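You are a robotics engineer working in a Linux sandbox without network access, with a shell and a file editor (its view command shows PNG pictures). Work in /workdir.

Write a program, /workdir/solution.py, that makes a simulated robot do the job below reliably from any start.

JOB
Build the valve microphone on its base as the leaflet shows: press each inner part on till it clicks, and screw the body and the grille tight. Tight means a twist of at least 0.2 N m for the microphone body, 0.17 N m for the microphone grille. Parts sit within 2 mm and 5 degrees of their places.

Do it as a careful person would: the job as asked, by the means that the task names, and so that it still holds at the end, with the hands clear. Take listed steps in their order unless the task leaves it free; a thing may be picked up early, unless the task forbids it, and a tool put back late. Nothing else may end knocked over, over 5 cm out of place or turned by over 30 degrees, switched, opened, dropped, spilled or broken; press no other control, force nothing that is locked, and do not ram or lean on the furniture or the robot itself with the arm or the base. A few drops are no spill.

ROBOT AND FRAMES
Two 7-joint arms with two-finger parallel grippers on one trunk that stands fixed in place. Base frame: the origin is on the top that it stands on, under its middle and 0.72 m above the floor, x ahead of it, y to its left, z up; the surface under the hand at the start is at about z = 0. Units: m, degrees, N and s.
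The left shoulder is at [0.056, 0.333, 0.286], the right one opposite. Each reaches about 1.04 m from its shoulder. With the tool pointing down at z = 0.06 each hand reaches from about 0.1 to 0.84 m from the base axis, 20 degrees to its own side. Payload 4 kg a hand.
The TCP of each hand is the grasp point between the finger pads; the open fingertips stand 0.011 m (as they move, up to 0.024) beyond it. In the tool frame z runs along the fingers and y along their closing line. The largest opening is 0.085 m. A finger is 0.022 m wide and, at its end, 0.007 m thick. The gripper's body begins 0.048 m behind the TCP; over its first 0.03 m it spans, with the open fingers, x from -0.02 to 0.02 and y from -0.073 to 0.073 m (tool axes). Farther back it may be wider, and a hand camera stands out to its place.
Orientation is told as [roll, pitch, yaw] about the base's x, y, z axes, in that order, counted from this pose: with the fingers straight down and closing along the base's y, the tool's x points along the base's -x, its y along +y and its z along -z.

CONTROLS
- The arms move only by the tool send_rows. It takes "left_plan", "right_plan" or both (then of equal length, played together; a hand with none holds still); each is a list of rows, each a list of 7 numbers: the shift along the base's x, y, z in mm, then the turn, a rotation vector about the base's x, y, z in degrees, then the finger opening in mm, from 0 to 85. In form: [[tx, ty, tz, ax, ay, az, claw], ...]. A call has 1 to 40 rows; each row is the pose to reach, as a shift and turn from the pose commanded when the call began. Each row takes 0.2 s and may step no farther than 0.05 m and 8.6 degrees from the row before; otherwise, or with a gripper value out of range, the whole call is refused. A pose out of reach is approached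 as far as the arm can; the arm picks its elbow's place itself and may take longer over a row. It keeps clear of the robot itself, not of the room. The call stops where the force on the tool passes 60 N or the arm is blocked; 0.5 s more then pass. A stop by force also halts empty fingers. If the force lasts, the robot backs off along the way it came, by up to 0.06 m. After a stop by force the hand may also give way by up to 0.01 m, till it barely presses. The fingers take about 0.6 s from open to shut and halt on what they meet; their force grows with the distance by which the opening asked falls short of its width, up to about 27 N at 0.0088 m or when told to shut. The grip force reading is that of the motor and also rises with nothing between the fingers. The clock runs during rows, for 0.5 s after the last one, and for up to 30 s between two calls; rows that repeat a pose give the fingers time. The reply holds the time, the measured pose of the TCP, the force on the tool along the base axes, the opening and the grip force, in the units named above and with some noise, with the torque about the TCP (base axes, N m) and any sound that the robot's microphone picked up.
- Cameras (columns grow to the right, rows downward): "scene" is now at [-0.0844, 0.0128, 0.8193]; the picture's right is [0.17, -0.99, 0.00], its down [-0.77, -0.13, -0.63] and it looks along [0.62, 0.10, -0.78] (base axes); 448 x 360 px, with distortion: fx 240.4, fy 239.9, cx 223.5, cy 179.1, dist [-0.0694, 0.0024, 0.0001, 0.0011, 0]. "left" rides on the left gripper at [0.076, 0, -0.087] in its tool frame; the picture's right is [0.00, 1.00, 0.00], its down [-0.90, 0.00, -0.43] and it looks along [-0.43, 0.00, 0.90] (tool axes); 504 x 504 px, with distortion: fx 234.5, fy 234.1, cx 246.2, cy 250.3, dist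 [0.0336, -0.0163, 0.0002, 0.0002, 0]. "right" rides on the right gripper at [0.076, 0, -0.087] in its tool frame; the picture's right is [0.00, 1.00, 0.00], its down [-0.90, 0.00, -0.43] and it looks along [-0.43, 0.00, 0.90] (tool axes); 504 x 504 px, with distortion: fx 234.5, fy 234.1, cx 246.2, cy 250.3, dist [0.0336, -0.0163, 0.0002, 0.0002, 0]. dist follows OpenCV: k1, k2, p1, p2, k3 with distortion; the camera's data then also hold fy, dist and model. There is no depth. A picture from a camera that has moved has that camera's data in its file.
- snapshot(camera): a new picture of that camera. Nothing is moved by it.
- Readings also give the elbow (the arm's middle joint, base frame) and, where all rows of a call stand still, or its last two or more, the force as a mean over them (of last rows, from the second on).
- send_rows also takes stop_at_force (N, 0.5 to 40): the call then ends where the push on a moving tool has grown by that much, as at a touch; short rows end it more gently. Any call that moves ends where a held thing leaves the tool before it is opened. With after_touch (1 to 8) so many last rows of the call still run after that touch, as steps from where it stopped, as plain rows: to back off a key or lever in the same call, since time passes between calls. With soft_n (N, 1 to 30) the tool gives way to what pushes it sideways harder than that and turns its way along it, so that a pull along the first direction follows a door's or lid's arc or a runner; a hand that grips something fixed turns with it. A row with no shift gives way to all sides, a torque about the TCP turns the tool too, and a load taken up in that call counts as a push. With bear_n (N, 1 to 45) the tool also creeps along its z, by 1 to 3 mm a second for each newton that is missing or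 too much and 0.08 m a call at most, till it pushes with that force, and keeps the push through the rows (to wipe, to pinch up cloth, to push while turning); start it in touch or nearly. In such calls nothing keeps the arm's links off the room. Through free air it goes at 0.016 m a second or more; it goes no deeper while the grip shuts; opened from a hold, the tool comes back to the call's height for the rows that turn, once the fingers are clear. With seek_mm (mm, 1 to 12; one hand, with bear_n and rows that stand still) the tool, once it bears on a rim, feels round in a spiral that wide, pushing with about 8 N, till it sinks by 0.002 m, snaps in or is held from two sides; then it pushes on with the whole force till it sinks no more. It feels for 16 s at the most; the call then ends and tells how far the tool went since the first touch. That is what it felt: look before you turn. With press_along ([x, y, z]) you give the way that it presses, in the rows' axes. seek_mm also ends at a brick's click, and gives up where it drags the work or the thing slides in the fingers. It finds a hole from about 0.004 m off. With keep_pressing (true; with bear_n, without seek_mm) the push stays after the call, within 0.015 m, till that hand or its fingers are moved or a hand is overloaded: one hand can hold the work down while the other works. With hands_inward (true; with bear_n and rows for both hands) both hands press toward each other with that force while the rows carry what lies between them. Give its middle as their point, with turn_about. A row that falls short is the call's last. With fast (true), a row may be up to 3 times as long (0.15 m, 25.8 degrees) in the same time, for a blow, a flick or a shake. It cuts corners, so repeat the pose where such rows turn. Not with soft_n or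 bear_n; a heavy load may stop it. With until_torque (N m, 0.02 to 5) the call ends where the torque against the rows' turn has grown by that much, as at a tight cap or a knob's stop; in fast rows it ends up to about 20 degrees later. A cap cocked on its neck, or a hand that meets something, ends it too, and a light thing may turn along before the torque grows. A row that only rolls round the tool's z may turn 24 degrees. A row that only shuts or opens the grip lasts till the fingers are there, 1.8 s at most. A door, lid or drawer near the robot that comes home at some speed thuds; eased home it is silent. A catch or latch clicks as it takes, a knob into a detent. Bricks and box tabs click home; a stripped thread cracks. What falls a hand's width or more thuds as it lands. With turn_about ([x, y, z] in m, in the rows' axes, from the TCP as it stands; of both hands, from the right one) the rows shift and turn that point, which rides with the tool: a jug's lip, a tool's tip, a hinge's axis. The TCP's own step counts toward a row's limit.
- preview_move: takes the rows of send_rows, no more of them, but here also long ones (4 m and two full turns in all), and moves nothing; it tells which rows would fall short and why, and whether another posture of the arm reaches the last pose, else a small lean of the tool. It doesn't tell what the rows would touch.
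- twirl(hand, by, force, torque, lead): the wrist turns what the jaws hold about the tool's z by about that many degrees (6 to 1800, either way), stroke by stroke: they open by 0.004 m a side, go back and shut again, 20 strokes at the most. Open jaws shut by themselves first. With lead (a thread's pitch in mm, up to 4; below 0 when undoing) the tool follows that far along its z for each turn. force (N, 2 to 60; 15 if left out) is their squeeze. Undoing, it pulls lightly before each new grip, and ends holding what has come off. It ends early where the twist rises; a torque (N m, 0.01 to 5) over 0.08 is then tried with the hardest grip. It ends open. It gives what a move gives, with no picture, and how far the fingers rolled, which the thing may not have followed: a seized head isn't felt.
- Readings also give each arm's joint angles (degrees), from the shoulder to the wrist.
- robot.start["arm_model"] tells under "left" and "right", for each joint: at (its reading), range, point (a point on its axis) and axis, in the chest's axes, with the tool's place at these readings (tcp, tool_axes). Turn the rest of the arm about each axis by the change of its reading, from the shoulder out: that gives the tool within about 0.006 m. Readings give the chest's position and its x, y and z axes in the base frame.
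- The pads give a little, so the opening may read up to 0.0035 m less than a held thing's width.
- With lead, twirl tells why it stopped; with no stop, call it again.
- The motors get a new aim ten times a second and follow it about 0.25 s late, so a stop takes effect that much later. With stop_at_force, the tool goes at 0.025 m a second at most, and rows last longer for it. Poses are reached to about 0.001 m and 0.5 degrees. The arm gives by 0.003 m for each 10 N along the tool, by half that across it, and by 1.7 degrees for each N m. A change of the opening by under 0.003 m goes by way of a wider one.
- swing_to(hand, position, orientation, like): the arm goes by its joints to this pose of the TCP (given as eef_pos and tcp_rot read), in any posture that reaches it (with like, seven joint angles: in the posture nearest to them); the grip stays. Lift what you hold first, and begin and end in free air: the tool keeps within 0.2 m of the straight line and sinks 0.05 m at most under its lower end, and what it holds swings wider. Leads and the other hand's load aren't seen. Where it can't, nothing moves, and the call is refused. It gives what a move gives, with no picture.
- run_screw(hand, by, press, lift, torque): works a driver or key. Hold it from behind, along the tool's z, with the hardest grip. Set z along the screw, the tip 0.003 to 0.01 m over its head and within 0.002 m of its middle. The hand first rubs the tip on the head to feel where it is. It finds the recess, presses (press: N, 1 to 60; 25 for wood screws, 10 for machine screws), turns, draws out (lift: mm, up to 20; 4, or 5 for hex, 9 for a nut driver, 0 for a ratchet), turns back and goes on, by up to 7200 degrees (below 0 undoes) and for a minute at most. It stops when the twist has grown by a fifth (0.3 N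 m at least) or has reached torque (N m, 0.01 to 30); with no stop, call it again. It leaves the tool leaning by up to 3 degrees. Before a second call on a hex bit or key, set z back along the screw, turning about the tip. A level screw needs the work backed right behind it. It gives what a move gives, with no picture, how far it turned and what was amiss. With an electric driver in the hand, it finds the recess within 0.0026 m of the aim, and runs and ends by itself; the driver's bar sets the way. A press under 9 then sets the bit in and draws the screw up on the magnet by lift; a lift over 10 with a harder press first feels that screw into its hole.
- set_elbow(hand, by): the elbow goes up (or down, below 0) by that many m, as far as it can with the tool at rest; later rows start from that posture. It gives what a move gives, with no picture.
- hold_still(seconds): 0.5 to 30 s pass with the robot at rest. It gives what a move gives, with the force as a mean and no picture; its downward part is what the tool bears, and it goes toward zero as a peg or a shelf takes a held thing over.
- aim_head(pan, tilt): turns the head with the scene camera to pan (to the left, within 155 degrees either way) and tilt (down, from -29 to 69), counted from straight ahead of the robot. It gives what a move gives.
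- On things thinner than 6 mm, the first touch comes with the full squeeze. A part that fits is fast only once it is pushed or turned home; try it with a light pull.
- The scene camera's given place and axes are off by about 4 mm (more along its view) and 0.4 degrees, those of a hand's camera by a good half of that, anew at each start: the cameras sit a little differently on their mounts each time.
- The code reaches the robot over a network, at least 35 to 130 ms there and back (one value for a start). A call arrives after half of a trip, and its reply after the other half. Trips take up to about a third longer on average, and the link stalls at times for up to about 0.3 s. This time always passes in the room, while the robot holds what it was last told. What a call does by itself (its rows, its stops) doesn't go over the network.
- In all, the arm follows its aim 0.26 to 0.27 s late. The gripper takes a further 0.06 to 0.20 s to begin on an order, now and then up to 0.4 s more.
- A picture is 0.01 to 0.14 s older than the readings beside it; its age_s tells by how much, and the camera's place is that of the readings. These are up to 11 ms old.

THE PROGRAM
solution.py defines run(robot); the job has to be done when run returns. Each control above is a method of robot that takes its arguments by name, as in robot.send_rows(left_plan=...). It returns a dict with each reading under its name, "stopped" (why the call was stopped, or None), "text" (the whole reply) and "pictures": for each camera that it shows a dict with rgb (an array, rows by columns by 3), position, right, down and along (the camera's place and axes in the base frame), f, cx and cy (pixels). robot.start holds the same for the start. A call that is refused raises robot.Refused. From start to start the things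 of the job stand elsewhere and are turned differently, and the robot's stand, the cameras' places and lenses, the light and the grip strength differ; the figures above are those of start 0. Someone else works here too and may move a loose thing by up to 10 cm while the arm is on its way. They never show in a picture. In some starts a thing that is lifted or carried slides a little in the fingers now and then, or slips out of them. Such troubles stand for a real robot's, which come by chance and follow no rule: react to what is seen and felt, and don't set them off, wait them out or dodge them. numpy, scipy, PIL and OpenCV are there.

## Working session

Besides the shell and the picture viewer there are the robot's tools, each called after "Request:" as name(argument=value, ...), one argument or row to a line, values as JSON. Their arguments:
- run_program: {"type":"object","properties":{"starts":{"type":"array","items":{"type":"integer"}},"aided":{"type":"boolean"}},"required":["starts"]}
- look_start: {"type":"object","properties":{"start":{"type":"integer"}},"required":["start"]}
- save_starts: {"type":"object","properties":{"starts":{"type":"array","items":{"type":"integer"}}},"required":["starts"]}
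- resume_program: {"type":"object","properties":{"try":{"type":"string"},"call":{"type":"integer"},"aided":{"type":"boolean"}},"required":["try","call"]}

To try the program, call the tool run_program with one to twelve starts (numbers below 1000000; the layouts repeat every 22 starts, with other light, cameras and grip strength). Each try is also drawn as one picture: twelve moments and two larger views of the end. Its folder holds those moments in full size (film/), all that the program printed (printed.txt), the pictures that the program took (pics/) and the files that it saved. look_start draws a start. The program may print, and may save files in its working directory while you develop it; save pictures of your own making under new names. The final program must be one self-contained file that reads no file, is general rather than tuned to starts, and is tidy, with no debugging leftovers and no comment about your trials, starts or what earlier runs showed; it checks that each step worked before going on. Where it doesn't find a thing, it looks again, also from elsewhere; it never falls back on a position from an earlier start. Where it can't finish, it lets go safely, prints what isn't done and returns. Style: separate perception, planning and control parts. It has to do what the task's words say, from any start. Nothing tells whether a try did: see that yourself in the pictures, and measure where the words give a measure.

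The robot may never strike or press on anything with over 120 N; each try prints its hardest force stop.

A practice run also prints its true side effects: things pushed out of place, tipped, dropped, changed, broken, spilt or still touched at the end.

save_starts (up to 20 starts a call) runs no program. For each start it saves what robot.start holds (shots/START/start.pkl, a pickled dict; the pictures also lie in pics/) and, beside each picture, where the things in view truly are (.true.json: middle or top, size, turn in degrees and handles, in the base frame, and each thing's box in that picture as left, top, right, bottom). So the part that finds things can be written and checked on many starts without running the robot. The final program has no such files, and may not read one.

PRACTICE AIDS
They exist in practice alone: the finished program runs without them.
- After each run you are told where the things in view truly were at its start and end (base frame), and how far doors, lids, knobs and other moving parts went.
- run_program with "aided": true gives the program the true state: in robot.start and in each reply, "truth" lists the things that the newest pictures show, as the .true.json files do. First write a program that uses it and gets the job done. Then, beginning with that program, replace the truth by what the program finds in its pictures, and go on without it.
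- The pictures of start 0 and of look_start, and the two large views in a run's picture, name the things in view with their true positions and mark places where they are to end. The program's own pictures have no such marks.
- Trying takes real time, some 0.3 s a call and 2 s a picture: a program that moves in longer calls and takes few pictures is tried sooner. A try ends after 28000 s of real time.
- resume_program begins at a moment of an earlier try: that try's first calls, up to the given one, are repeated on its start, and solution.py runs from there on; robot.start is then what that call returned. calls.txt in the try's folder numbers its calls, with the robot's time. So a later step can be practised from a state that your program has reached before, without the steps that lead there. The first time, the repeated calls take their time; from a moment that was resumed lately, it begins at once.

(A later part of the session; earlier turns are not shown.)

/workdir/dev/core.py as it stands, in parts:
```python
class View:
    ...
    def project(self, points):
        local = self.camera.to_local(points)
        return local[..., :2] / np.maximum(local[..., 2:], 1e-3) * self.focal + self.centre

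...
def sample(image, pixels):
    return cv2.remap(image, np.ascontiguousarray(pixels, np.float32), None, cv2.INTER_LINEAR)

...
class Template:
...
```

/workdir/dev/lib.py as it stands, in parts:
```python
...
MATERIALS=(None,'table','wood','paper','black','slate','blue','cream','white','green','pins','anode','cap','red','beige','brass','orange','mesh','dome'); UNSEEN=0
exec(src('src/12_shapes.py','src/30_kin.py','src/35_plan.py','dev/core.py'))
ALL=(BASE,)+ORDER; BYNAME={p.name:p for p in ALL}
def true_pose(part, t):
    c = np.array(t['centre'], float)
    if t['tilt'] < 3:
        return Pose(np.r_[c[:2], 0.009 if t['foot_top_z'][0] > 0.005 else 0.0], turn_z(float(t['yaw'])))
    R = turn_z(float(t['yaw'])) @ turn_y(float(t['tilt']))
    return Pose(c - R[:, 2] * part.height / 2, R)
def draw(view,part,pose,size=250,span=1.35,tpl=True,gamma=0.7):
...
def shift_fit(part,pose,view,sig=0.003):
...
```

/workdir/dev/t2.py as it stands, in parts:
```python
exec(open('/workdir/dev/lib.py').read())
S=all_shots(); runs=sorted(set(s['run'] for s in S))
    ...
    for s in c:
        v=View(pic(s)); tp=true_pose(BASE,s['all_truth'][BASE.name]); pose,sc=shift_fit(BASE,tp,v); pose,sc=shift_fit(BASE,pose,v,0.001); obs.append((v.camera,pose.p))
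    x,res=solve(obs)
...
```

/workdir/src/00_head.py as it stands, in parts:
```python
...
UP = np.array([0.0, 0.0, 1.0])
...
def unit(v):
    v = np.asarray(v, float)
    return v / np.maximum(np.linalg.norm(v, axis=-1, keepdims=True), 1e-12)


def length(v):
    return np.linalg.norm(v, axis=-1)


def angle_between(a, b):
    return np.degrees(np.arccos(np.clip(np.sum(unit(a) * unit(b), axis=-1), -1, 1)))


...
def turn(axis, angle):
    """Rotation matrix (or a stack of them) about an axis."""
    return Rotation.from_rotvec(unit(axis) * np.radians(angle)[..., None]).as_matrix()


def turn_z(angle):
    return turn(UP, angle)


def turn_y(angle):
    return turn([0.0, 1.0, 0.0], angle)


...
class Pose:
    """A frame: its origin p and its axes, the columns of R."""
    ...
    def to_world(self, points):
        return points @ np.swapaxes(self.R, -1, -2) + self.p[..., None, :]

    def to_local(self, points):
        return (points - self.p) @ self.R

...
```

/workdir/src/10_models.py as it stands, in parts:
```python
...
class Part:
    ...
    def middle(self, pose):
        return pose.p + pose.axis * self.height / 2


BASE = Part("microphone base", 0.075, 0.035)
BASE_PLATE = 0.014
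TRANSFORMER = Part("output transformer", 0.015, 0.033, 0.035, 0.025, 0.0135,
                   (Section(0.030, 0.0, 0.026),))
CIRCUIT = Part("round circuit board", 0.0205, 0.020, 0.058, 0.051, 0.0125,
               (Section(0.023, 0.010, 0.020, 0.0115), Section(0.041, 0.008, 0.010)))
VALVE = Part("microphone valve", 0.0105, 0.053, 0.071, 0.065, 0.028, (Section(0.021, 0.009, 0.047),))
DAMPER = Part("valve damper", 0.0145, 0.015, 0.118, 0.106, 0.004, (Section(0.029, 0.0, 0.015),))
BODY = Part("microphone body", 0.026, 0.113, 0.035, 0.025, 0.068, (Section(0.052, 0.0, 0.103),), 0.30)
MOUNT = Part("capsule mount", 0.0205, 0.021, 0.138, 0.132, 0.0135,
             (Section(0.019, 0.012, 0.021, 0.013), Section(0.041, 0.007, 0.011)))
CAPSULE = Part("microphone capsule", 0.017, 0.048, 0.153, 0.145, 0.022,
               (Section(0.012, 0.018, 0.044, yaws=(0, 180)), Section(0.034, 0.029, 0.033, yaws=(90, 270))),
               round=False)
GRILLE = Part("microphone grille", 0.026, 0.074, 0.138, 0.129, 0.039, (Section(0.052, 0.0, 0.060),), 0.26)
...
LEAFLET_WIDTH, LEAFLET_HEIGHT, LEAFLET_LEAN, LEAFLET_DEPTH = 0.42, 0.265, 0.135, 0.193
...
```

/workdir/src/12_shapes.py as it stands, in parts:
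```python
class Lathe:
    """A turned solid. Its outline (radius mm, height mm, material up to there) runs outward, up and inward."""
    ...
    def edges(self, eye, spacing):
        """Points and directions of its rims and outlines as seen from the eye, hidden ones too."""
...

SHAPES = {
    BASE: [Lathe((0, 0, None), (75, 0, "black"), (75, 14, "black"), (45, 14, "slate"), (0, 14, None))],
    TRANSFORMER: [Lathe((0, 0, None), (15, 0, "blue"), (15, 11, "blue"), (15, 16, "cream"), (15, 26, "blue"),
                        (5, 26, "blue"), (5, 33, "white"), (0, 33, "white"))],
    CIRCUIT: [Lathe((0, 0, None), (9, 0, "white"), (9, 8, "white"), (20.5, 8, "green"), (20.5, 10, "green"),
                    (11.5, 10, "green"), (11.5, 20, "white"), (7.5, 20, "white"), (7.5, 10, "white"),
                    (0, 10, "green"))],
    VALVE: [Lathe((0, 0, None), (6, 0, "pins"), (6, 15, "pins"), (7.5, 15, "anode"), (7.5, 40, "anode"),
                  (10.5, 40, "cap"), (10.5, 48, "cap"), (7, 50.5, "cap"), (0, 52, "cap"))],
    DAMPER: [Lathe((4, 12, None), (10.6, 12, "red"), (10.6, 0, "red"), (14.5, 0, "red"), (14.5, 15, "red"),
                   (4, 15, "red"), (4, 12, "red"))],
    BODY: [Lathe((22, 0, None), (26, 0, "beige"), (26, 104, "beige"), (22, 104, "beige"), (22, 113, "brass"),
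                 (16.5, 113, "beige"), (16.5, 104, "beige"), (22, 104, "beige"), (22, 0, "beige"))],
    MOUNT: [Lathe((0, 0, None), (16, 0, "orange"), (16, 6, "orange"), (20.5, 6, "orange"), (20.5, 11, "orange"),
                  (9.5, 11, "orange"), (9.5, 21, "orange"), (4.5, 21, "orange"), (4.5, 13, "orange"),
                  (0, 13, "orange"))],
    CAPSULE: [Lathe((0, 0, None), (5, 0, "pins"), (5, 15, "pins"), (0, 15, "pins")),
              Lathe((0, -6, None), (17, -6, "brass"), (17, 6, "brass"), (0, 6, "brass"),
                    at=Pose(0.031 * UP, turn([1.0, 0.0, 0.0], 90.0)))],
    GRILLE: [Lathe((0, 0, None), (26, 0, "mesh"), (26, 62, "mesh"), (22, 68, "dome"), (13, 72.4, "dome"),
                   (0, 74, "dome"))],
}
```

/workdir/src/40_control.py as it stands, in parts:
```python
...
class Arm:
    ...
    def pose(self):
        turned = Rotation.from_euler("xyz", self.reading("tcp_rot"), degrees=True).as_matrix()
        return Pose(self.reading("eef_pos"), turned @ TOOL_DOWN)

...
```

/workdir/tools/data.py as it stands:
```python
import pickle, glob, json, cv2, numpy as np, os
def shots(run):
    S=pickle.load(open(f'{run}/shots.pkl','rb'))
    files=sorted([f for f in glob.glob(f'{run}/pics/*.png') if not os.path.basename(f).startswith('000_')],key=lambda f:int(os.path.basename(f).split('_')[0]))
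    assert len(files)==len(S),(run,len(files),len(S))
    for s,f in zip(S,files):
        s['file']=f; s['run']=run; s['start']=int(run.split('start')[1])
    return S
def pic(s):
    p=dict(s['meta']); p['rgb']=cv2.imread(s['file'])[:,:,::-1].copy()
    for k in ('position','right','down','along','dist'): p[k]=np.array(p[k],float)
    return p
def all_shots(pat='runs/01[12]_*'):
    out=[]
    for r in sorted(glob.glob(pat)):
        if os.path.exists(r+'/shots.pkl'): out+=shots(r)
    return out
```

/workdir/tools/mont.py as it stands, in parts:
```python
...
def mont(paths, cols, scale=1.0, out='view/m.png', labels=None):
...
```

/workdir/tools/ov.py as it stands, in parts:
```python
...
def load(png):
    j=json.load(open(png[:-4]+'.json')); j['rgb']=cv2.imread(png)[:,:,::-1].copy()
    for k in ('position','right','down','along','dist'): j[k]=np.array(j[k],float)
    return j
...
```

```bash
cd /workdir && cat > dev/ba.py <<'EOF'
exec(open('/workdir/dev/lib.py').read())
import scipy.sparse as sp, scipy.sparse.linalg as spl
np.set_printoptions(precision=1,suppress=True,linewidth=200)
S=[s for s in all_shots() if s['camera']!='scene' and s['tag'].split(' ')[0] in ('look','pre','near')]
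obs=[]; inst={}; mounts={}
for s in S:
    v=View(pic(s)); v.edges=v.edges.astype(np.float16); v.rgb=None
    names={t['name'] for t in s['truth']}
    for part in ALL:
        t=s['all_truth'].get(part.name)
        if t is None or part.name not in names or t['tilt']>=3 or t['foot_top_z'][0]>0.011: continue
        if part is BASE and s['tag']!='look '+BASE.name and 0: continue
        tp=true_pose(part,t); uv=v.project(part.middle(tp)); d=length(tp.p-v.camera.p)
        tagged=s['tag'].endswith(part.name)
        if not tagged and (d>0.3 or not(50<uv[0]<450 and 50<uv[1]<240)): continue
        key=(s['run'],part.name,tuple(np.round(tp.p[:2],2)))
        inst.setdefault(key,dict(part=part,pose=tp,true=tp)); mounts.setdefault((s['run'],s['camera']),np.zeros(7))
        obs.append(dict(v=v,key=key,m=(s['run'],s['camera']),s=s,f0=v.focal.copy()))
print(len(obs),len(inst),len(mounts))
def apply(o):
    x=mounts[o['m']]; o['v'].camera=o['v'].given@Pose(x[:3],Rotation.from_rotvec(x[3:6]).as_matrix()); o['v'].focal=o['f0']*(1+x[6])
dims={}; 
for part in ALL:
    for li,l in enumerate(SHAPES[part]): l.c0=l.corners.copy()
idx={}; n=0
for k in mounts: idx[k]=n; n+=7
for k in inst: idx[k]=n; n+=3
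for part in ALL:
    for li,l in enumerate(SHAPES[part]):
        l.ids=np.zeros((len(l.corners),2),int)
        for i,c in enumerate(l.c0):
            for a in (0,1):
                k=(part.name,li,a,round(c[a]*1000,2))
                if k not in idx: idx[k]=n; n+=1; dims[k]=0.0
                l.ids[i,a]=idx[k]
FS=float(sys.argv[1]) if len(sys.argv)>1 else 1e-5
for it in range(7):
    rows=[];cols=[];vals=[];rhs=[];nr=0; tot=[]
    for o in obs:
        apply(o); v=o['v']; I=inst[o['key']]; part=I['part']; pose=I['pose']; E=v.edges.astype(np.float32); v16=v.edges; v.edges=E
        p2=shift_fit(part,pose,v,0.003)[0] if it<2 else pose
        v.edges=v16
        t=Template(part,p2,v); th=np.arctan2(t.normal[:,1],t.normal[:,0])/2; nv=np.c_[np.cos(th),np.sin(th)]
        uv=v.project(t.edge); off=np.arange(-2,2.01,0.25)
        R=np.sum(sample(E,uv[:,None]+off[:,None]*nv[:,None])*t.normal[:,None],-1)
        k=R[:,2:-2].argmax(1)+2; ar=np.arange(len(k)); a,b,c=R[ar,k-2],R[ar,k],R[ar,k+2]
        ok=(b>0.5)&(b>a)&(b>c)&(uv[:,1]<(275 if o['s']['tag'][:4]=='look' else 390))&(uv.min(1)>4)&(uv.max(1)<499)
        w3=np.maximum(R-0.6*b[:,None],0)*(np.abs(off-off[k][:,None])<1.6); d=(w3@off)/np.maximum(w3.sum(1),1e-9)
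        target=(uv+d[:,None]*nv)[ok]; nv=nv[ok]; L=p2.to_local(t.edge)[ok]
        if len(L)<10: continue
        P=pose.to_world(L); Q=v.camera.to_local(P); u=v.project(P); r=np.sum((target-u)*nv,1)
        g=np.c_[nv*v.focal/Q[:,2:],-np.sum(nv*v.focal*Q[:,:2],1)/Q[:,2]**2]; gw=g@v.camera.R.T; gl=gw@pose.R
        w=1/0.6/np.sqrt(1+(r/(0.4 if it>2 else 3))**2)*min(1,np.sqrt(60/len(L))); tot.append((part.name,np.median(np.abs(r))))
        J=np.c_[-g,np.cross(g,Q),np.sum(nv*(u-v.centre),1),gw[:,:2],np.cross(P-pose.p,gw)[:,2]*(not part.round)]
        C=np.tile(np.r_[idx[o['m']]+np.arange(7),idx[o['key']]+np.arange(3)],(len(L),1))
        best=np.full(len(L),np.inf); Jd=np.zeros((len(L),4)); Cd=np.zeros((len(L),4),int)
        for l in SHAPES[part]:
            M=l.at.to_local(L); rz=np.c_[np.hypot(M[:,0],M[:,1]),M[:,2]]; gm=gl@l.at.R
            sh=np.clip(np.sum((rz[:,None]-l.corners[:-1])*l.spans,-1)/np.sum(l.spans**2,1),0,1); dist=length(rz[:,None]-l.corners[:-1]-sh[...,None]*l.spans)
            j=dist.argmin(1); ar=np.arange(len(L)); sh=sh[ar,j]; m=dist[ar,j]<best; best[m]=dist[ar,j][m]
            gr=np.sum(gm[:,:2]*M[:,:2],1)/rz[:,0]
            Jd[m]=np.c_[gr*(1-sh),gm[:,2]*(1-sh),gr*sh,gm[:,2]*sh][m]; Cd[m]=np.c_[l.ids[j],l.ids[j+1]][m]
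        J=np.c_[J,Jd]*w[:,None]; C=np.c_[C,Cd]
        rows.append(np.repeat(nr+np.arange(len(L)),J.shape[1])); cols.append(C.ravel()); vals.append(J.ravel()); rhs.append(r*w); nr+=len(L)
    A=sp.csr_matrix((np.concatenate(vals),(np.concatenate(rows),np.concatenate(cols))),(nr,n)); b=np.concatenate(rhs)
    pw=np.zeros(n); cur=np.zeros(n)
    for k,x in mounts.items(): pw[idx[k]:idx[k]+7]=1/np.r_[0.002,0.002,0.005,[np.radians(0.2)]*3,FS]; cur[idx[k]:idx[k]+7]=x
    for k,I in inst.items(): pw[idx[k]:idx[k]+3]=[1/0.0004,1/0.0004,1/0.02]; cur[idx[k]:idx[k]+2]=(I['pose'].p-I['true'].p)[:2]
    for k,x in dims.items(): pw[idx[k]]=1/(0.001 if it>1 and k[3]!=0 else 1e-6); cur[idx[k]]=x
    dx=spl.spsolve((A.T@A+sp.diags(pw**2)).tocsc(),A.T@b-pw**2*cur)
    for k in mounts: mounts[k]=mounts[k]+dx[idx[k]:idx[k]+7]
    for k,I in inst.items(): I['pose']=Pose(I['pose'].p+np.r_[dx[idx[k]:idx[k]+2],0],turn_z(np.degrees(dx[idx[k]+2]))@I['pose'].R)
    for k in dims: dims[k]+=dx[idx[k]]
    for part in ALL:
        for l in SHAPES[part]: l.corners=l.corners+dx[l.ids]*(l.c0!=0); l.spans=np.diff(l.corners,axis=0); l.normals=unit(l.spans[:,::-1]*[1,-1])
    print(it,{p.name[-6:]:round(float(np.median([x for nme,x in tot if nme==p.name])),2) for p in ALL},'xy rms mm',np.std([(I['pose'].p-I['true'].p)[:2] for I in inst.values()])*1000)
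for part in ALL:
    for l in SHAPES[part]: print(part.name,(l.corners*1000).round(1).tolist())
for k,x in mounts.items(): print(k[0][5:],k[1],x[:3]*1000,np.degrees(x[3:6]).round(2).tolist(),round(x[6]*100,2),sum(o['m']==k for o in obs))
pickle.dump((mounts,{k:(I['pose'].p,I['pose'].R) for k,I in inst.items()}),open('dev/ba.pkl','wb'))
EOF
time python3 dev/ba.py 0.01
```

```text
403 119 22
0 {'e base': 1.57, 'former': 1.34, ' board': 1.48, ' valve': 2.23, 'damper': 1.49, 'e body': 1.79, ' mount': 1.68, 'apsule': 1.97, 'grille': 2.51} xy rms mm 0.7168077042557534
1 {'e base': 0.74, 'former': 0.44, ' board': 0.4, ' valve': 0.67, 'damper': 0.41, 'e body': 0.46, ' mount': 0.37, 'apsule': 0.34, 'grille': 0.76} xy rms mm 0.819240473201891
2 {'e base': 0.72, 'former': 0.45, ' board': 0.4, ' valve': 0.61, 'damper': 0.4, 'e body': 0.43, ' mount': 0.35, 'apsule': 0.34, 'grille': 0.49} xy rms mm 0.7701255251435217
3 {'e base': 0.24, 'former': 0.35, ' board': 0.26, ' valve': 0.49, 'damper': 0.29, 'e body': 0.42, ' mount': 0.24, 'apsule': 0.25, 'grille': 0.46} xy rms mm 0.6832006693778861
4 {'e base': 0.18, 'former': 0.33, ' board': 0.25, ' valve': 0.43, 'damper': 0.28, 'e body': 0.41, ' mount': 0.2, 'apsule': 0.22, 'grille': 0.45} xy rms mm 0.6431362862684699
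5 {'e base': 0.16, 'former': 0.33, ' board': 0.24, ' valve': 0.43, 'damper': 0.25, 'e body': 0.41, ' mount': 0.17, 'apsule': 0.22, 'grille': 0.42} xy rms mm 0.6153889788105386
6 {'e base': 0.16, 'former': 0.33, ' board': 0.24, ' valve': 0.44, 'damper': 0.24, 'e body': 0.37, ' mount': 0.17, 'apsule': 0.22, 'grille': 0.41} xy rms mm 0.5987489485963433
microphone base [[0.0, 0.0], [74.8, 0.0], [74.8, 11.8], [45.0, 11.8], [0.0, 11.8]]
output transformer [[0.0, 0.0], [14.7, 0.0], [14.7, 13.9], [14.7, 14.6], [14.7, 26.1], [4.9, 26.1], [4.9, 32.4], [0.0, 32.4]]
round circuit board [[0.0, 0.0], [9.0, 0.0], [9.0, 10.3], [20.6, 10.3], [20.6, 10.4], [11.4, 10.4], [11.4, 20.4], [7.2, 20.4], [7.2, 10.4], [0.0, 10.4]]
microphone valve [[0.0, 0.0], [6.3, 0.0], [6.3, 15.3], [7.3, 15.3], [7.3, 40.9], [10.2, 40.9], [10.2, 49.2], [7.0, 50.5], [0.0, 52.0]]
valve damper [[3.8, 15.8], [10.0, 15.8], [10.0, 0.0], [14.4, 0.0], [14.4, 14.0], [3.8, 14.0], [3.8, 15.8]]
microphone body [[21.9, 0.0], [25.9, 0.0], [25.9, 103.1], [21.9, 103.1], [21.9, 113.5], [17.9, 113.5], [17.9, 103.1], [21.9, 103.1], [21.9, 0.0]]
capsule mount [[0.0, 0.0], [15.2, 0.0], [15.2, 10.0], [20.4, 10.0], [20.4, 10.2], [9.5, 10.2], [9.5, 21.4], [5.0, 21.4], [5.0, 11.3], [0.0, 11.3]]
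microphone capsule [[0.0, 0.0], [6.2, 0.0], [6.2, 16.2], [0.0, 16.2]]
microphone capsule [[0.0, -6.0], [16.8, -6.0], [16.8, 5.9], [0.0, 5.9]]
microphone grille [[0.0, 0.0], [25.9, 0.0], [25.9, 62.6], [21.3, 67.8], [13.0, 72.4], [0.0, 74.0]]
011_start67 left [ 1.2 -1.2  1.7] [0.02, 0.02, -0.18] -0.12 27
011_start72 left [-0.1  1.1  3. ] [-0.02, -0.03, -0.11] 0.33 18
011_start76 left [-1.  -1.5 -2.9] [-0.05, 0.31, -0.13] -0.06 16
011_start77 right [-0.6  1.   2.1] [0.14, 0.1, -0.04] 0.14 20
011_start77 left [0.4 3.1 2.7] [-0.25, -0.05, -0.03] -1.36 9
012_start66 left [ 0.2 -0.8  1.3] [-0.07, -0.08, -0.19] -0.04 8
012_start68 right [-0.2  0.5  2.6] [-0.1, 0.22, 0.02] 0.32 30
012_start68 left [ 0.4 -2.4 -1.7] [0.07, -0.01, -0.01] -0.05 1
012_start69 left [ 0.9 -0.6 -4.7] [-0.0, 0.06, -0.08] 0.18 17
012_start69 right [ 1.7  0.2 -2.1] [-0.16, -0.21, -0.43] -0.17 8
012_start70 right [-0.6  0.2  2.3] [-0.23, 0.03, -0.15] 0.26 17
012_start70 left [-3.4  0.2  0.3] [0.04, 0.08, -0.27] 0.34 13
012_start71 left [ 0.8 -1.9  4.8] [-0.08, -0.03, -0.19] -0.13 31
012_start73 right [-1.5  0.9 -5.7] [-0.1, 0.3, -0.07] -0.33 5
012_start73 left [ 1.4  2.1 -1.3] [-0.19, 0.12, 0.3] 0.44 14
012_start75 left [-0.4 -0.7  0.2] [-0.04, -0.18, 0.06] 0.08 41
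012_start79 left [ 2.  -3.4 -6.1] [-0.13, -0.13, -0.2] 0.12 18
012_start79 right [-0.8  1.4  0.1] [0.11, -0.26, -0.04] 0.16 18
012_start82 left [-0.5  0.4 -1.1] [0.13, 0.1, 0.05] -0.52 33
012_start83 left [ 0.1 -1.7 -1.2] [-0.21, 0.05, -0.16] -0.52 24
012_start84 left [ 0.5 -3.9  3. ] [-0.18, -0.11, 0.21] 0.22 10
012_start86 left [-2.3 -2.   0.7] [0.08, 0.06, -0.26] -0.77 25
real	1m22.575s
user	1m19.154s
sys	0m5.757s
```

```bash
cd /workdir && python3 - <<'EOF'
import re
s=open('src/12_shapes.py').read()
i=s.index('SHAPES = {')
s=s[:i]+'''SHAPES = {
    BASE: [Lathe((0, 0, None), (75, 0, "black"), (75, 12, "black"), (45, 12, "slate"), (0, 12, None))],
    TRANSFORMER: [Lathe((0, 0, None), (15, 0, "blue"), (15, 11.5, "blue"), (15, 16.5, "cream"), (15, 26, "blue"),
                        (5, 26, "blue"), (5, 33, "white"), (0, 33, "white"))],
    CIRCUIT: [Lathe((0, 0, None), (9, 0, "white"), (9, 8.5, "white"), (20.5, 8.5, "green"), (20.5, 10.2, "green"),
                    (11.5, 10.2, "green"), (11.5, 20.2, "white"), (7.2, 20.2, "white"), (7.2, 10.2, "white"),
                    (0, 10.2, "green"))],
    VALVE: [Lathe((0, 0, None), (6.3, 0, "pins"), (6.3, 15, "pins"), (7.3, 15, "anode"), (7.3, 41, "anode"),
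                  (10.3, 41, "cap"), (10.3, 49, "cap"), (7, 51.5, "cap"), (0, 53, "cap"))],
    DAMPER: [Lathe((3.8, 12, None), (10.6, 12, "red"), (10.6, 0, "red"), (14.5, 0, "red"), (14.5, 14.5, "red"),
                   (3.8, 14.5, "red"), (3.8, 12, "red"))],
    BODY: [Lathe((22, 0, None), (26, 0, "beige"), (26, 103, "beige"), (22, 103, "beige"), (22, 113, "brass"),
                 (17.8, 113, "beige"), (17.8, 103, "beige"), (22, 103, "beige"), (22, 0, "beige"))],
    MOUNT: [Lathe((0, 0, None), (16, 0, "orange"), (16, 6, "orange"), (20.5, 6, "orange"), (20.5, 10, "orange"),
                  (9.5, 10, "orange"), (9.5, 21, "orange"), (5, 21, "orange"), (5, 12, "orange"),
                  (0, 12, "orange"))],
    CAPSULE: [Lathe((0, 0, None), (6, 0, "pins"), (6, 16, "pins"), (0, 16, "pins")),
              Lathe((0, -6, None), (17, -6, "brass"), (17, 6, "brass"), (0, 6, "brass"),
                    at=Pose(0.031 * UP, turn([1.0, 0.0, 0.0], 90.0)))],
    GRILLE: [Lathe((0, 0, None), (26, 0, "mesh"), (26, 62.5, "mesh"), (22, 68, "dome"), (13, 72.4, "dome"),
                   (0, 74, "dome"))],
}
'''
open('src/12_shapes.py','w').write(s)
EOF
sed -i 's/BASE_PLATE = 0.014/BASE_PLATE = 0.012/' src/10_models.py
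sed -i 's/0.001 if it>1 and k\[3\]!=0 else 1e-6/1e-6/; s/for it in range(7)/for it in range(6)/' dev/ba.py; python3 dev/ba.py | grep -v '^microphone\|^output\|^round\|^valve\|^capsule'
cat >> dev/lib.py <<'EOF'
def calibrated():
    mounts,inst=pickle.load(open('dev/ba.pkl','rb'))
    def mount(s):
        x=mounts.get((s['run'],s['camera']),np.zeros(7)); return Pose(x[:3],Rotation.from_rotvec(x[3:6]).as_matrix())
    def place(s,part):
        tp=true_pose(part,s['all_truth'][part.name]); k=(s['run'],part.name,tuple(np.round(tp.p[:2],2)))
        return Pose(*inst[k]) if k in inst and tp.tilt<3 else None
    return mount,place
EOF
cat > dev/t3.py <<'EOF'
exec(open('/workdir/dev/lib.py').read())
import random; random.seed(3)
mount,place=calibrated(); S=all_shots(); ims=[];labs=[]
for part in (VALVE,GRILLE,BODY,MOUNT,CAPSULE):
    c=[s for s in S if s['tag'] in ('look '+part.name,'pre '+part.name) and place(s,part) is not None]; random.shuffle(c)
    c.sort(key=lambda s:-angle_between(s['meta']['position']-place(s,part).p,UP))
    for s in c[:4]+c[-1:]:
        v=View(pic(s)); v.camera=v.given@mount(s)
        ims.append(draw(v,part,place(s,part),380,1.15)); labs.append('%d'%(s['start']))
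mont(ims,5,1.0,'view/m.png',labs)
EOF
python3 dev/t3.py
```

```text
403 119 22
0 {'e base': 1.55, 'former': 1.35, ' board': 1.52, ' valve': 2.17, 'damper': 1.48, 'e body': 1.79, ' mount': 1.62, 'apsule': 1.85, 'grille': 2.34} xy rms mm 0.6766263197001803
1 {'e base': 0.35, 'former': 0.45, ' board': 0.28, ' valve': 0.67, 'damper': 0.38, 'e body': 0.4, ' mount': 0.29, 'apsule': 0.31, 'grille': 0.6} xy rms mm 0.7390072079943003
2 {'e base': 0.35, 'former': 0.44, ' board': 0.29, ' valve': 0.68, 'damper': 0.36, 'e body': 0.4, ' mount': 0.29, 'apsule': 0.31, 'grille': 0.54} xy rms mm 0.7007193496522902
3 {'e base': 0.32, 'former': 0.44, ' board': 0.29, ' valve': 0.64, 'damper': 0.36, 'e body': 0.41, ' mount': 0.28, 'apsule': 0.31, 'grille': 0.48} xy rms mm 0.6252973570681921
4 {'e base': 0.27, 'former': 0.42, ' board': 0.28, ' valve': 0.58, 'damper': 0.33, 'e body': 0.39, ' mount': 0.25, 'apsule': 0.31, 'grille': 0.45} xy rms mm 0.5984547027782142
5 {'e base': 0.25, 'former': 0.44, ' board': 0.28, ' valve': 0.54, 'damper': 0.31, 'e body': 0.37, ' mount': 0.25, 'apsule': 0.31, 'grille': 0.41} xy rms mm 0.5875914372809018
011_start67 left [ 1.3 -1.6  0.9] [-0.11, 0.0, -0.16] 0.0 27
011_start72 left [-0.5  0.3  3.1] [-0.27, 0.08, -0.12] 0.0 18
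011_start76 left [-0.8 -1.9 -3.4] [-0.17, 0.24, -0.1] 0.0 16
011_start77 right [-0.1  1.1  1.9] [0.1, 0.03, -0.05] 0.0 20
011_start77 left [0.6 3.4 1. ] [-0.16, -0.17, -0.08] -0.0 9
012_start66 left [ 0.  -0.7  0.6] [-0.13, -0.03, -0.2] 0.0 8
012_start68 right [-0.   0.1  2.7] [-0.2, 0.18, 0.02] 0.0 30
012_start68 left [ 0.1 -2.7 -2.2] [0.08, -0.02, -0.01] -0.0 1
012_start69 left [ 0.5 -0.5 -4.4] [0.0, 0.15, -0.07] 0.0 17
012_start69 right [ 1.6  0.3 -2.6] [-0.13, -0.18, -0.38] -0.0 8
012_start70 right [-0.7  0.5  2.2] [-0.21, 0.06, -0.16] 0.0 17
012_start70 left [-3.5 -0.1  0.9] [-0.05, 0.1, -0.26] 0.0 13
012_start71 left [ 0.9 -2.3  4.3] [-0.21, -0.06, -0.2] 0.0 31
012_start73 right [-1.2  1.8 -6.7] [0.05, 0.23, -0.08] -0.0 5
012_start73 left [ 2.4  1.5 -0. ] [-0.24, -0.01, 0.08] 0.0 14
012_start75 left [-0.2 -0.6  0.1] [-0.06, -0.25, 0.04] 0.0 41
012_start79 left [ 2.  -3.9 -6.5] [-0.29, -0.07, -0.22] 0.0 18
012_start79 right [-1.3  1.4  0.1] [0.07, -0.16, -0.01] 0.0 18
012_start82 left [-0.7  0.5 -2.1] [0.15, 0.12, 0.04] -0.0 33
012_start83 left [ 0.3 -1.7 -2.4] [-0.26, -0.04, -0.18] -0.0 24
012_start84 left [ 0.7 -3.7  2.8] [-0.21, -0.14, 0.22] 0.0 10
012_start86 left [-2.4 -1.9 -1.1] [0.05, 0.09, -0.23] -0.0 25
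```

View /workdir/view/m.png

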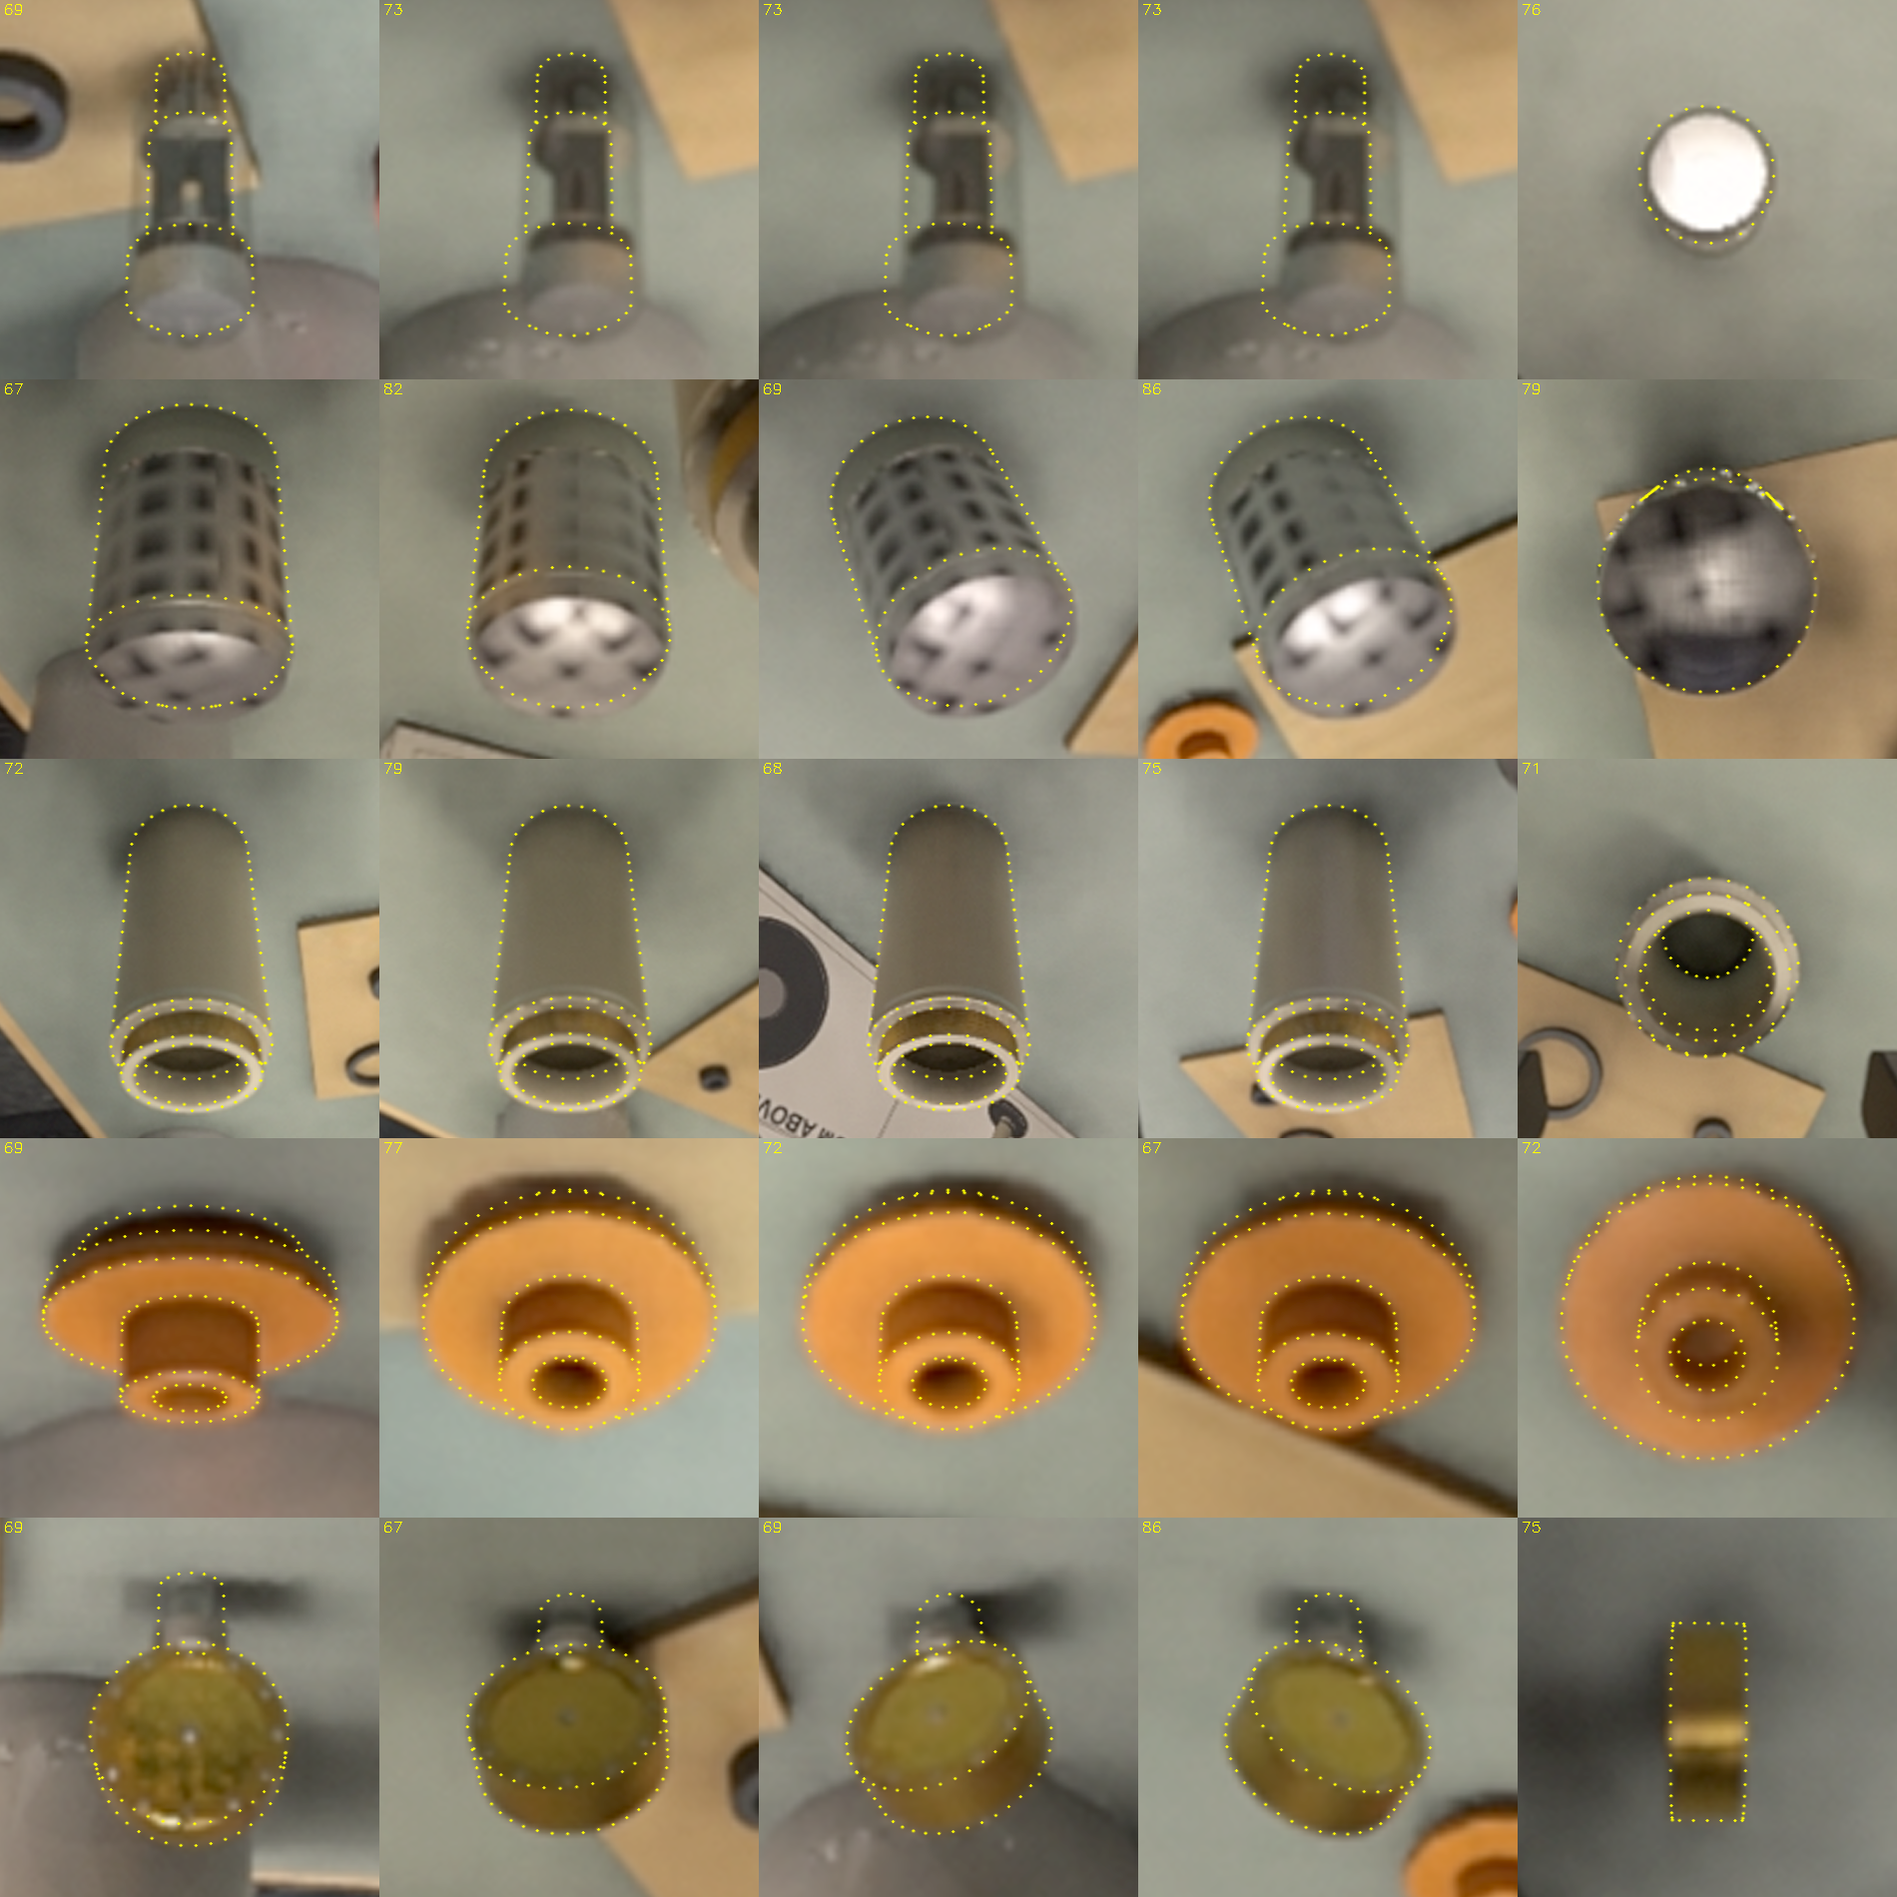

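```bash
cd /workdir && python3 - <<'EOF'
s=open('src/12_shapes.py').read()
s=s.replace('''(26, 62.5, "mesh"), (22, 68, "dome"), (13, 72.4, "dome"),
                   (0, 74, "dome"))]''','''(26, 65, "mesh"), (23.5, 69, "mesh"), (16, 72.3, "dome"),
                   (0, 74, "dome"))]''')
s=s.replace('''(7.3, 15, "anode"), (7.3, 41, "anode"),
                  (10.3, 41, "cap"), (10.3, 49, "cap"), (7, 51.5, "cap"), (0, 53, "cap"))]''','''(7.3, 15, "anode"), (7.3, 40, "anode"),
                  (9.8, 40, "cap"), (9.8, 49, "cap"), (7, 51, "cap"), (0, 52, "cap"))]''')
s=s.replace('(16, 0, "orange"), (16, 6, "orange"), (20.5, 6, "orange")','(17.5, 0, "orange"), (17.5, 6, "orange"), (20.5, 6, "orange")')
open('src/12_shapes.py','w').write(s)
EOF
sed -i "s/pw\[idx\[k\]\]=1\/(1e-6)/pw[idx[k]]=1\/(0.001 if it>1 and k[3]!=0 and k[0] in (VALVE.name,GRILLE.name) else 1e-6)/" dev/ba.py; python3 dev/ba.py | grep  '^5\|^microphone [vg]'
cat > dev/collect.py <<'EOF'
exec(open('/workdir/dev/lib.py').read())
mount,place=calibrated(); S=all_shots(); rng=np.random.default_rng(0)
def logcol(rgb):
    l=np.log(cv2.GaussianBlur(rgb,(0,0),0.7)+8); return np.dstack([l.mean(-1),l[...,0]-l[...,1],l[...,2]-l[...,1]])
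def table_colour(c):
    c=c[::3,::3].reshape(-1,3); c=c[(c[:,0]>4.2)&(c[:,1]>-0.11)&(c[:,1]<0.08)&(c[:,2]>-0.24)&(c[:,2]<-0.05)]
    m=np.median(c,axis=0)
    for r in (0.05,0.03): m=np.median(c[length(c[:,1:]-m[1:])<r],axis=0)
    return m
D={m:[] for m in MATERIALS}; D['all']=[]; tabs=[]
for s in S:
    if s['camera']=='scene' or s['tag'].split(' ')[0] not in('look','pre','near','base'): continue
    v=View(pic(s)); v.camera=v.given@mount(s); c=logcol(v.rgb); tc=table_colour(c[:280]); c=(c-tc).astype(np.float32); tabs.append(np.r_[s['start'],s['camera']=='left',tc])
    names={t['name'] for t in s['truth']}
    for part in ALL:
        if part.name not in names or not(s['tag'].endswith(part.name) or part is BASE and s['tag']=='base'):
            if part.name not in names or place(s,part) is None: continue
            uv=v.project(part.middle(place(s,part)))
            if not(30<uv[0]<470 and 30<uv[1]<250) or length(place(s,part).p-v.camera.p)>0.5: continue
            if s['all_truth'][part.name]['foot_top_z'][0]>0.011: continue
        pose=place(s,part)
        if pose is None:
            if part in (BODY,VALVE) and s['all_truth'][part.name]['tilt']>85:
                t=s['all_truth'][part.name]; best=[]
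                for az in range(0,360,6):
                    R=turn_z(float(az))@turn_y(90.0); p=Pose(np.array(t['centre'])-R[:,2]*part.height/2,R); T=Template(part,p,v)
                    best.append((np.sum(sample(v.edges,v.project(T.edge)[None])*T.normal,-1).mean(),az,p))
                pose=shift_fit(part,max(best)[2],v,0.002)[0]
            else: continue
        t=Template(part,pose,v,31); uv=v.project(t.inside); ok=(uv[:,1]<(280 if s['tag'][:4] in('look','base') else 330))&(uv.min(1)>1)&(uv.max(1)<502)
        if not ok.any(): continue
        col=sample(c,uv[None])[0]
        for m in set(t.material): D[MATERIALS[m]].append(col[ok&(t.material==m)])
    X,Y=rng.integers(0,504,1500),rng.integers(0,280,1500); rays=np.c_[(np.c_[X,Y]-v.centre)/v.focal,np.ones(1500)]@v.camera.R.T
    P=v.camera.p-rays*(v.camera.p[2]/rays[:,2:]); col=c[Y,X]; T=s['all_truth']; D['all'].append(col[:300])
    near=length(P[:,:2]-np.array(T[BASE.name]['centre'][:2]))
    lf=T.get('microphone leaflet'); bare=(rays[:,2]<0)&(near<0.16)&(near>0.11)|(length(P[:,:2]-v.camera.p[:2])<0.12)
    for nme,t in T.items():
        if 'board' in nme and 'circuit' not in nme:
            L=(P-np.array(t['centre']))@turn_z(float(t['yaw'])); inb=np.abs(L[:,:2]).max(1); D['wood'].append(col[(inb<t['size'][0]/2-0.012)&(rays[:,2]<0)&(col[:,1]>0.08)&(col[:,1]<0.42)]); bare&=inb>t['size'][0]/2+0.008
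        elif 'leaflet' not in nme: bare&=length(v.project(np.array(t['centre']))-np.c_[X,Y])>234*max(t['size'])*0.75/max(0.05,v.camera.to_local(np.array(t['centre']))[2])
    if s['tag']!='base': D['table'].append(col[bare&(length(col[:,1:])<0.12)&(col[:,0]>-1.5)][:300])
    if lf:
        R=turn_z(lf['yaw']-90.0); F=Pose(np.r_[lf['centre'][:2],0]+R[:,0]*LEAFLET_DEPTH/2,R); u,w=rng.random(400),rng.random(400)
        Q=F.to_world(np.c_[-u*LEAFLET_LEAN,(w-0.5)*0.4,u*0.25+0.005]); uv=v.project(Q); ok=(v.camera.to_local(Q)[:,2]>0.05)&(uv.min(1)>1)&(uv[:,0]<502)&(uv[:,1]<275)
        if ok.any(): k=sample(c,uv[ok][None])[0]; D['paper'].append(k[k[:,0]>-0.35])
D={m:np.concatenate(x) for m,x in D.items() if x}
pickle.dump((D,np.array(tabs)),open('dev/colours.pkl','wb'))
np.set_printoptions(precision=2,suppress=True,linewidth=200)
for m,x in D.items(): print(m,len(x),np.median(x,0),x.std(0))
tabs=np.array(tabs)
for st in sorted(set(tabs[:,0])):
    for cam in (0,1):
        x=tabs[(tabs[:,0]==st)&(tabs[:,1]==cam),2:]
        if len(x)>3: print(int(st),cam,len(x),np.median(x,0),(x.std(0)*100).round(1),end=' | ')
EOF
python3 dev/collect.py
```

```text
5 {'e base': 0.24, 'former': 0.42, ' board': 0.28, ' valve': 0.64, 'damper': 0.32, 'e body': 0.38, ' mount': 0.25, 'apsule': 0.3, 'grille': 0.32} xy rms mm 0.5726122538179069
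microphone valve [[0.0, 0.0], [6.4, 0.0], [6.4, 15.1], [7.3, 15.1], [7.3, 42.7], [9.7, 42.7], [9.7, 50.7], [7.3, 52.1], [0.0, 52.0]]
microphone grille [[0.0, 0.0], [25.7, 0.0], [25.7, 65.4], [23.9, 71.2], [16.0, 72.3], [0.0, 74.0]]
table 80405 [-0.05  0.   -0.  ] [0.25 0.02 0.01]
wood 39070 [ 0.09  0.24 -0.28] [0.31 0.03 0.06]
paper 3677 [0.26 0.1  0.01] [0.16 0.02 0.02]
black 602 [-1.32  0.02  0.01] [0.47 0.04 0.07]
slate 29460 [-0.73  0.08  0.08] [0.28 0.07 0.08]
blue 10807 [-0.73 -0.1   0.34] [0.49 0.13 0.17]
cream 845 [-1.09 -0.02  0.11] [0.29 0.1  0.11]
white 8416 [-0.21  0.07 -0.02] [0.53 0.09 0.13]
green 11739 [-0.58 -0.21 -0.31] [0.46 0.25 0.18]
pins 1262 [-0.86  0.05 -0.04] [0.36 0.06 0.07]
anode 2117 [-0.86  0.08 -0.04] [0.33 0.05 0.04]
cap 4356 [-0.38  0.07  0.01] [0.43 0.05 0.06]
red 28825 [-0.51  1.01 -0.1 ] [0.48 0.24 0.07]
beige 8655 [-0.46  0.12 -0.11] [0.5  0.04 0.08]
brass 5360 [-0.71  0.24 -0.7 ] [0.4  0.09 0.29]
orange 12277 [-0.37  0.57 -0.67] [0.42 0.13 0.28]
mesh 4843 [-0.56  0.03 -0.01] [0.26 0.07 0.08]
dome 5220 [-0.2   0.1   0.07] [0.49 0.03 0.03]
all 112800 [-0.03  0.    0.  ] [0.51 0.11 0.13]
66 1 6 [ 4.93 -0.01 -0.14] [8.1 0.2 0.1] | 67 1 35 [ 4.93  0.01 -0.16] [10.   0.2  0.3] | 68 0 28 [ 4.89 -0.   -0.11] [7.4 0.3 0.2] | 69 0 7 [ 4.75  0.   -0.11] [11.6  0.2  0.3] | 69 1 13 [ 4.87 -0.06 -0.09] [7.9 0.1 0.1] | 70 0 14 [ 4.86  0.03 -0.15] [9.8 0.1 0.2] | 70 1 7 [ 4.87  0.02 -0.13] [4.6 0.1 0. ] | 71 1 31 [ 4.92 -0.01 -0.16] [7.4 0.3 0.2] | 72 1 21 [ 5.01 -0.03 -0.14] [7.7 0.1 0.3] | 73 0 7 [ 4.79  0.05 -0.18] [5.8 0.1 0.2] | 73 1 16 [ 4.7  -0.   -0.14] [11.1  0.2  0.1] | 75 1 24 [ 4.96 -0.01 -0.09] [5.  0.1 0.2] | 76 1 16 [ 5.01  0.01 -0.15] [4.6 0.1 0.2] | 77 0 16 [ 4.89 -0.06 -0.09] [5.9 0.2 0.3] | 77 1 13 [ 4.96 -0.08 -0.08] [6.1 0.1 0.1]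 | 79 0 16 [ 5.1  -0.   -0.16] [8.2 0.2 0.3] | 79 1 16 [ 4.97 -0.01 -0.17] [13.6  1.9  0.6] | 82 1 20 [ 4.75  0.02 -0.19] [9.7 0.2 0.1] | 83 1 30 [ 4.87 -0.01 -0.12] [7.2 0.2 0.2] | 84 1 18 [ 4.95 -0.   -0.14] [7.8 0.2 0.2] | 86 1 21 [ 4.86 -0.02 -0.13] [8.5 0.2 0.3] | 
```

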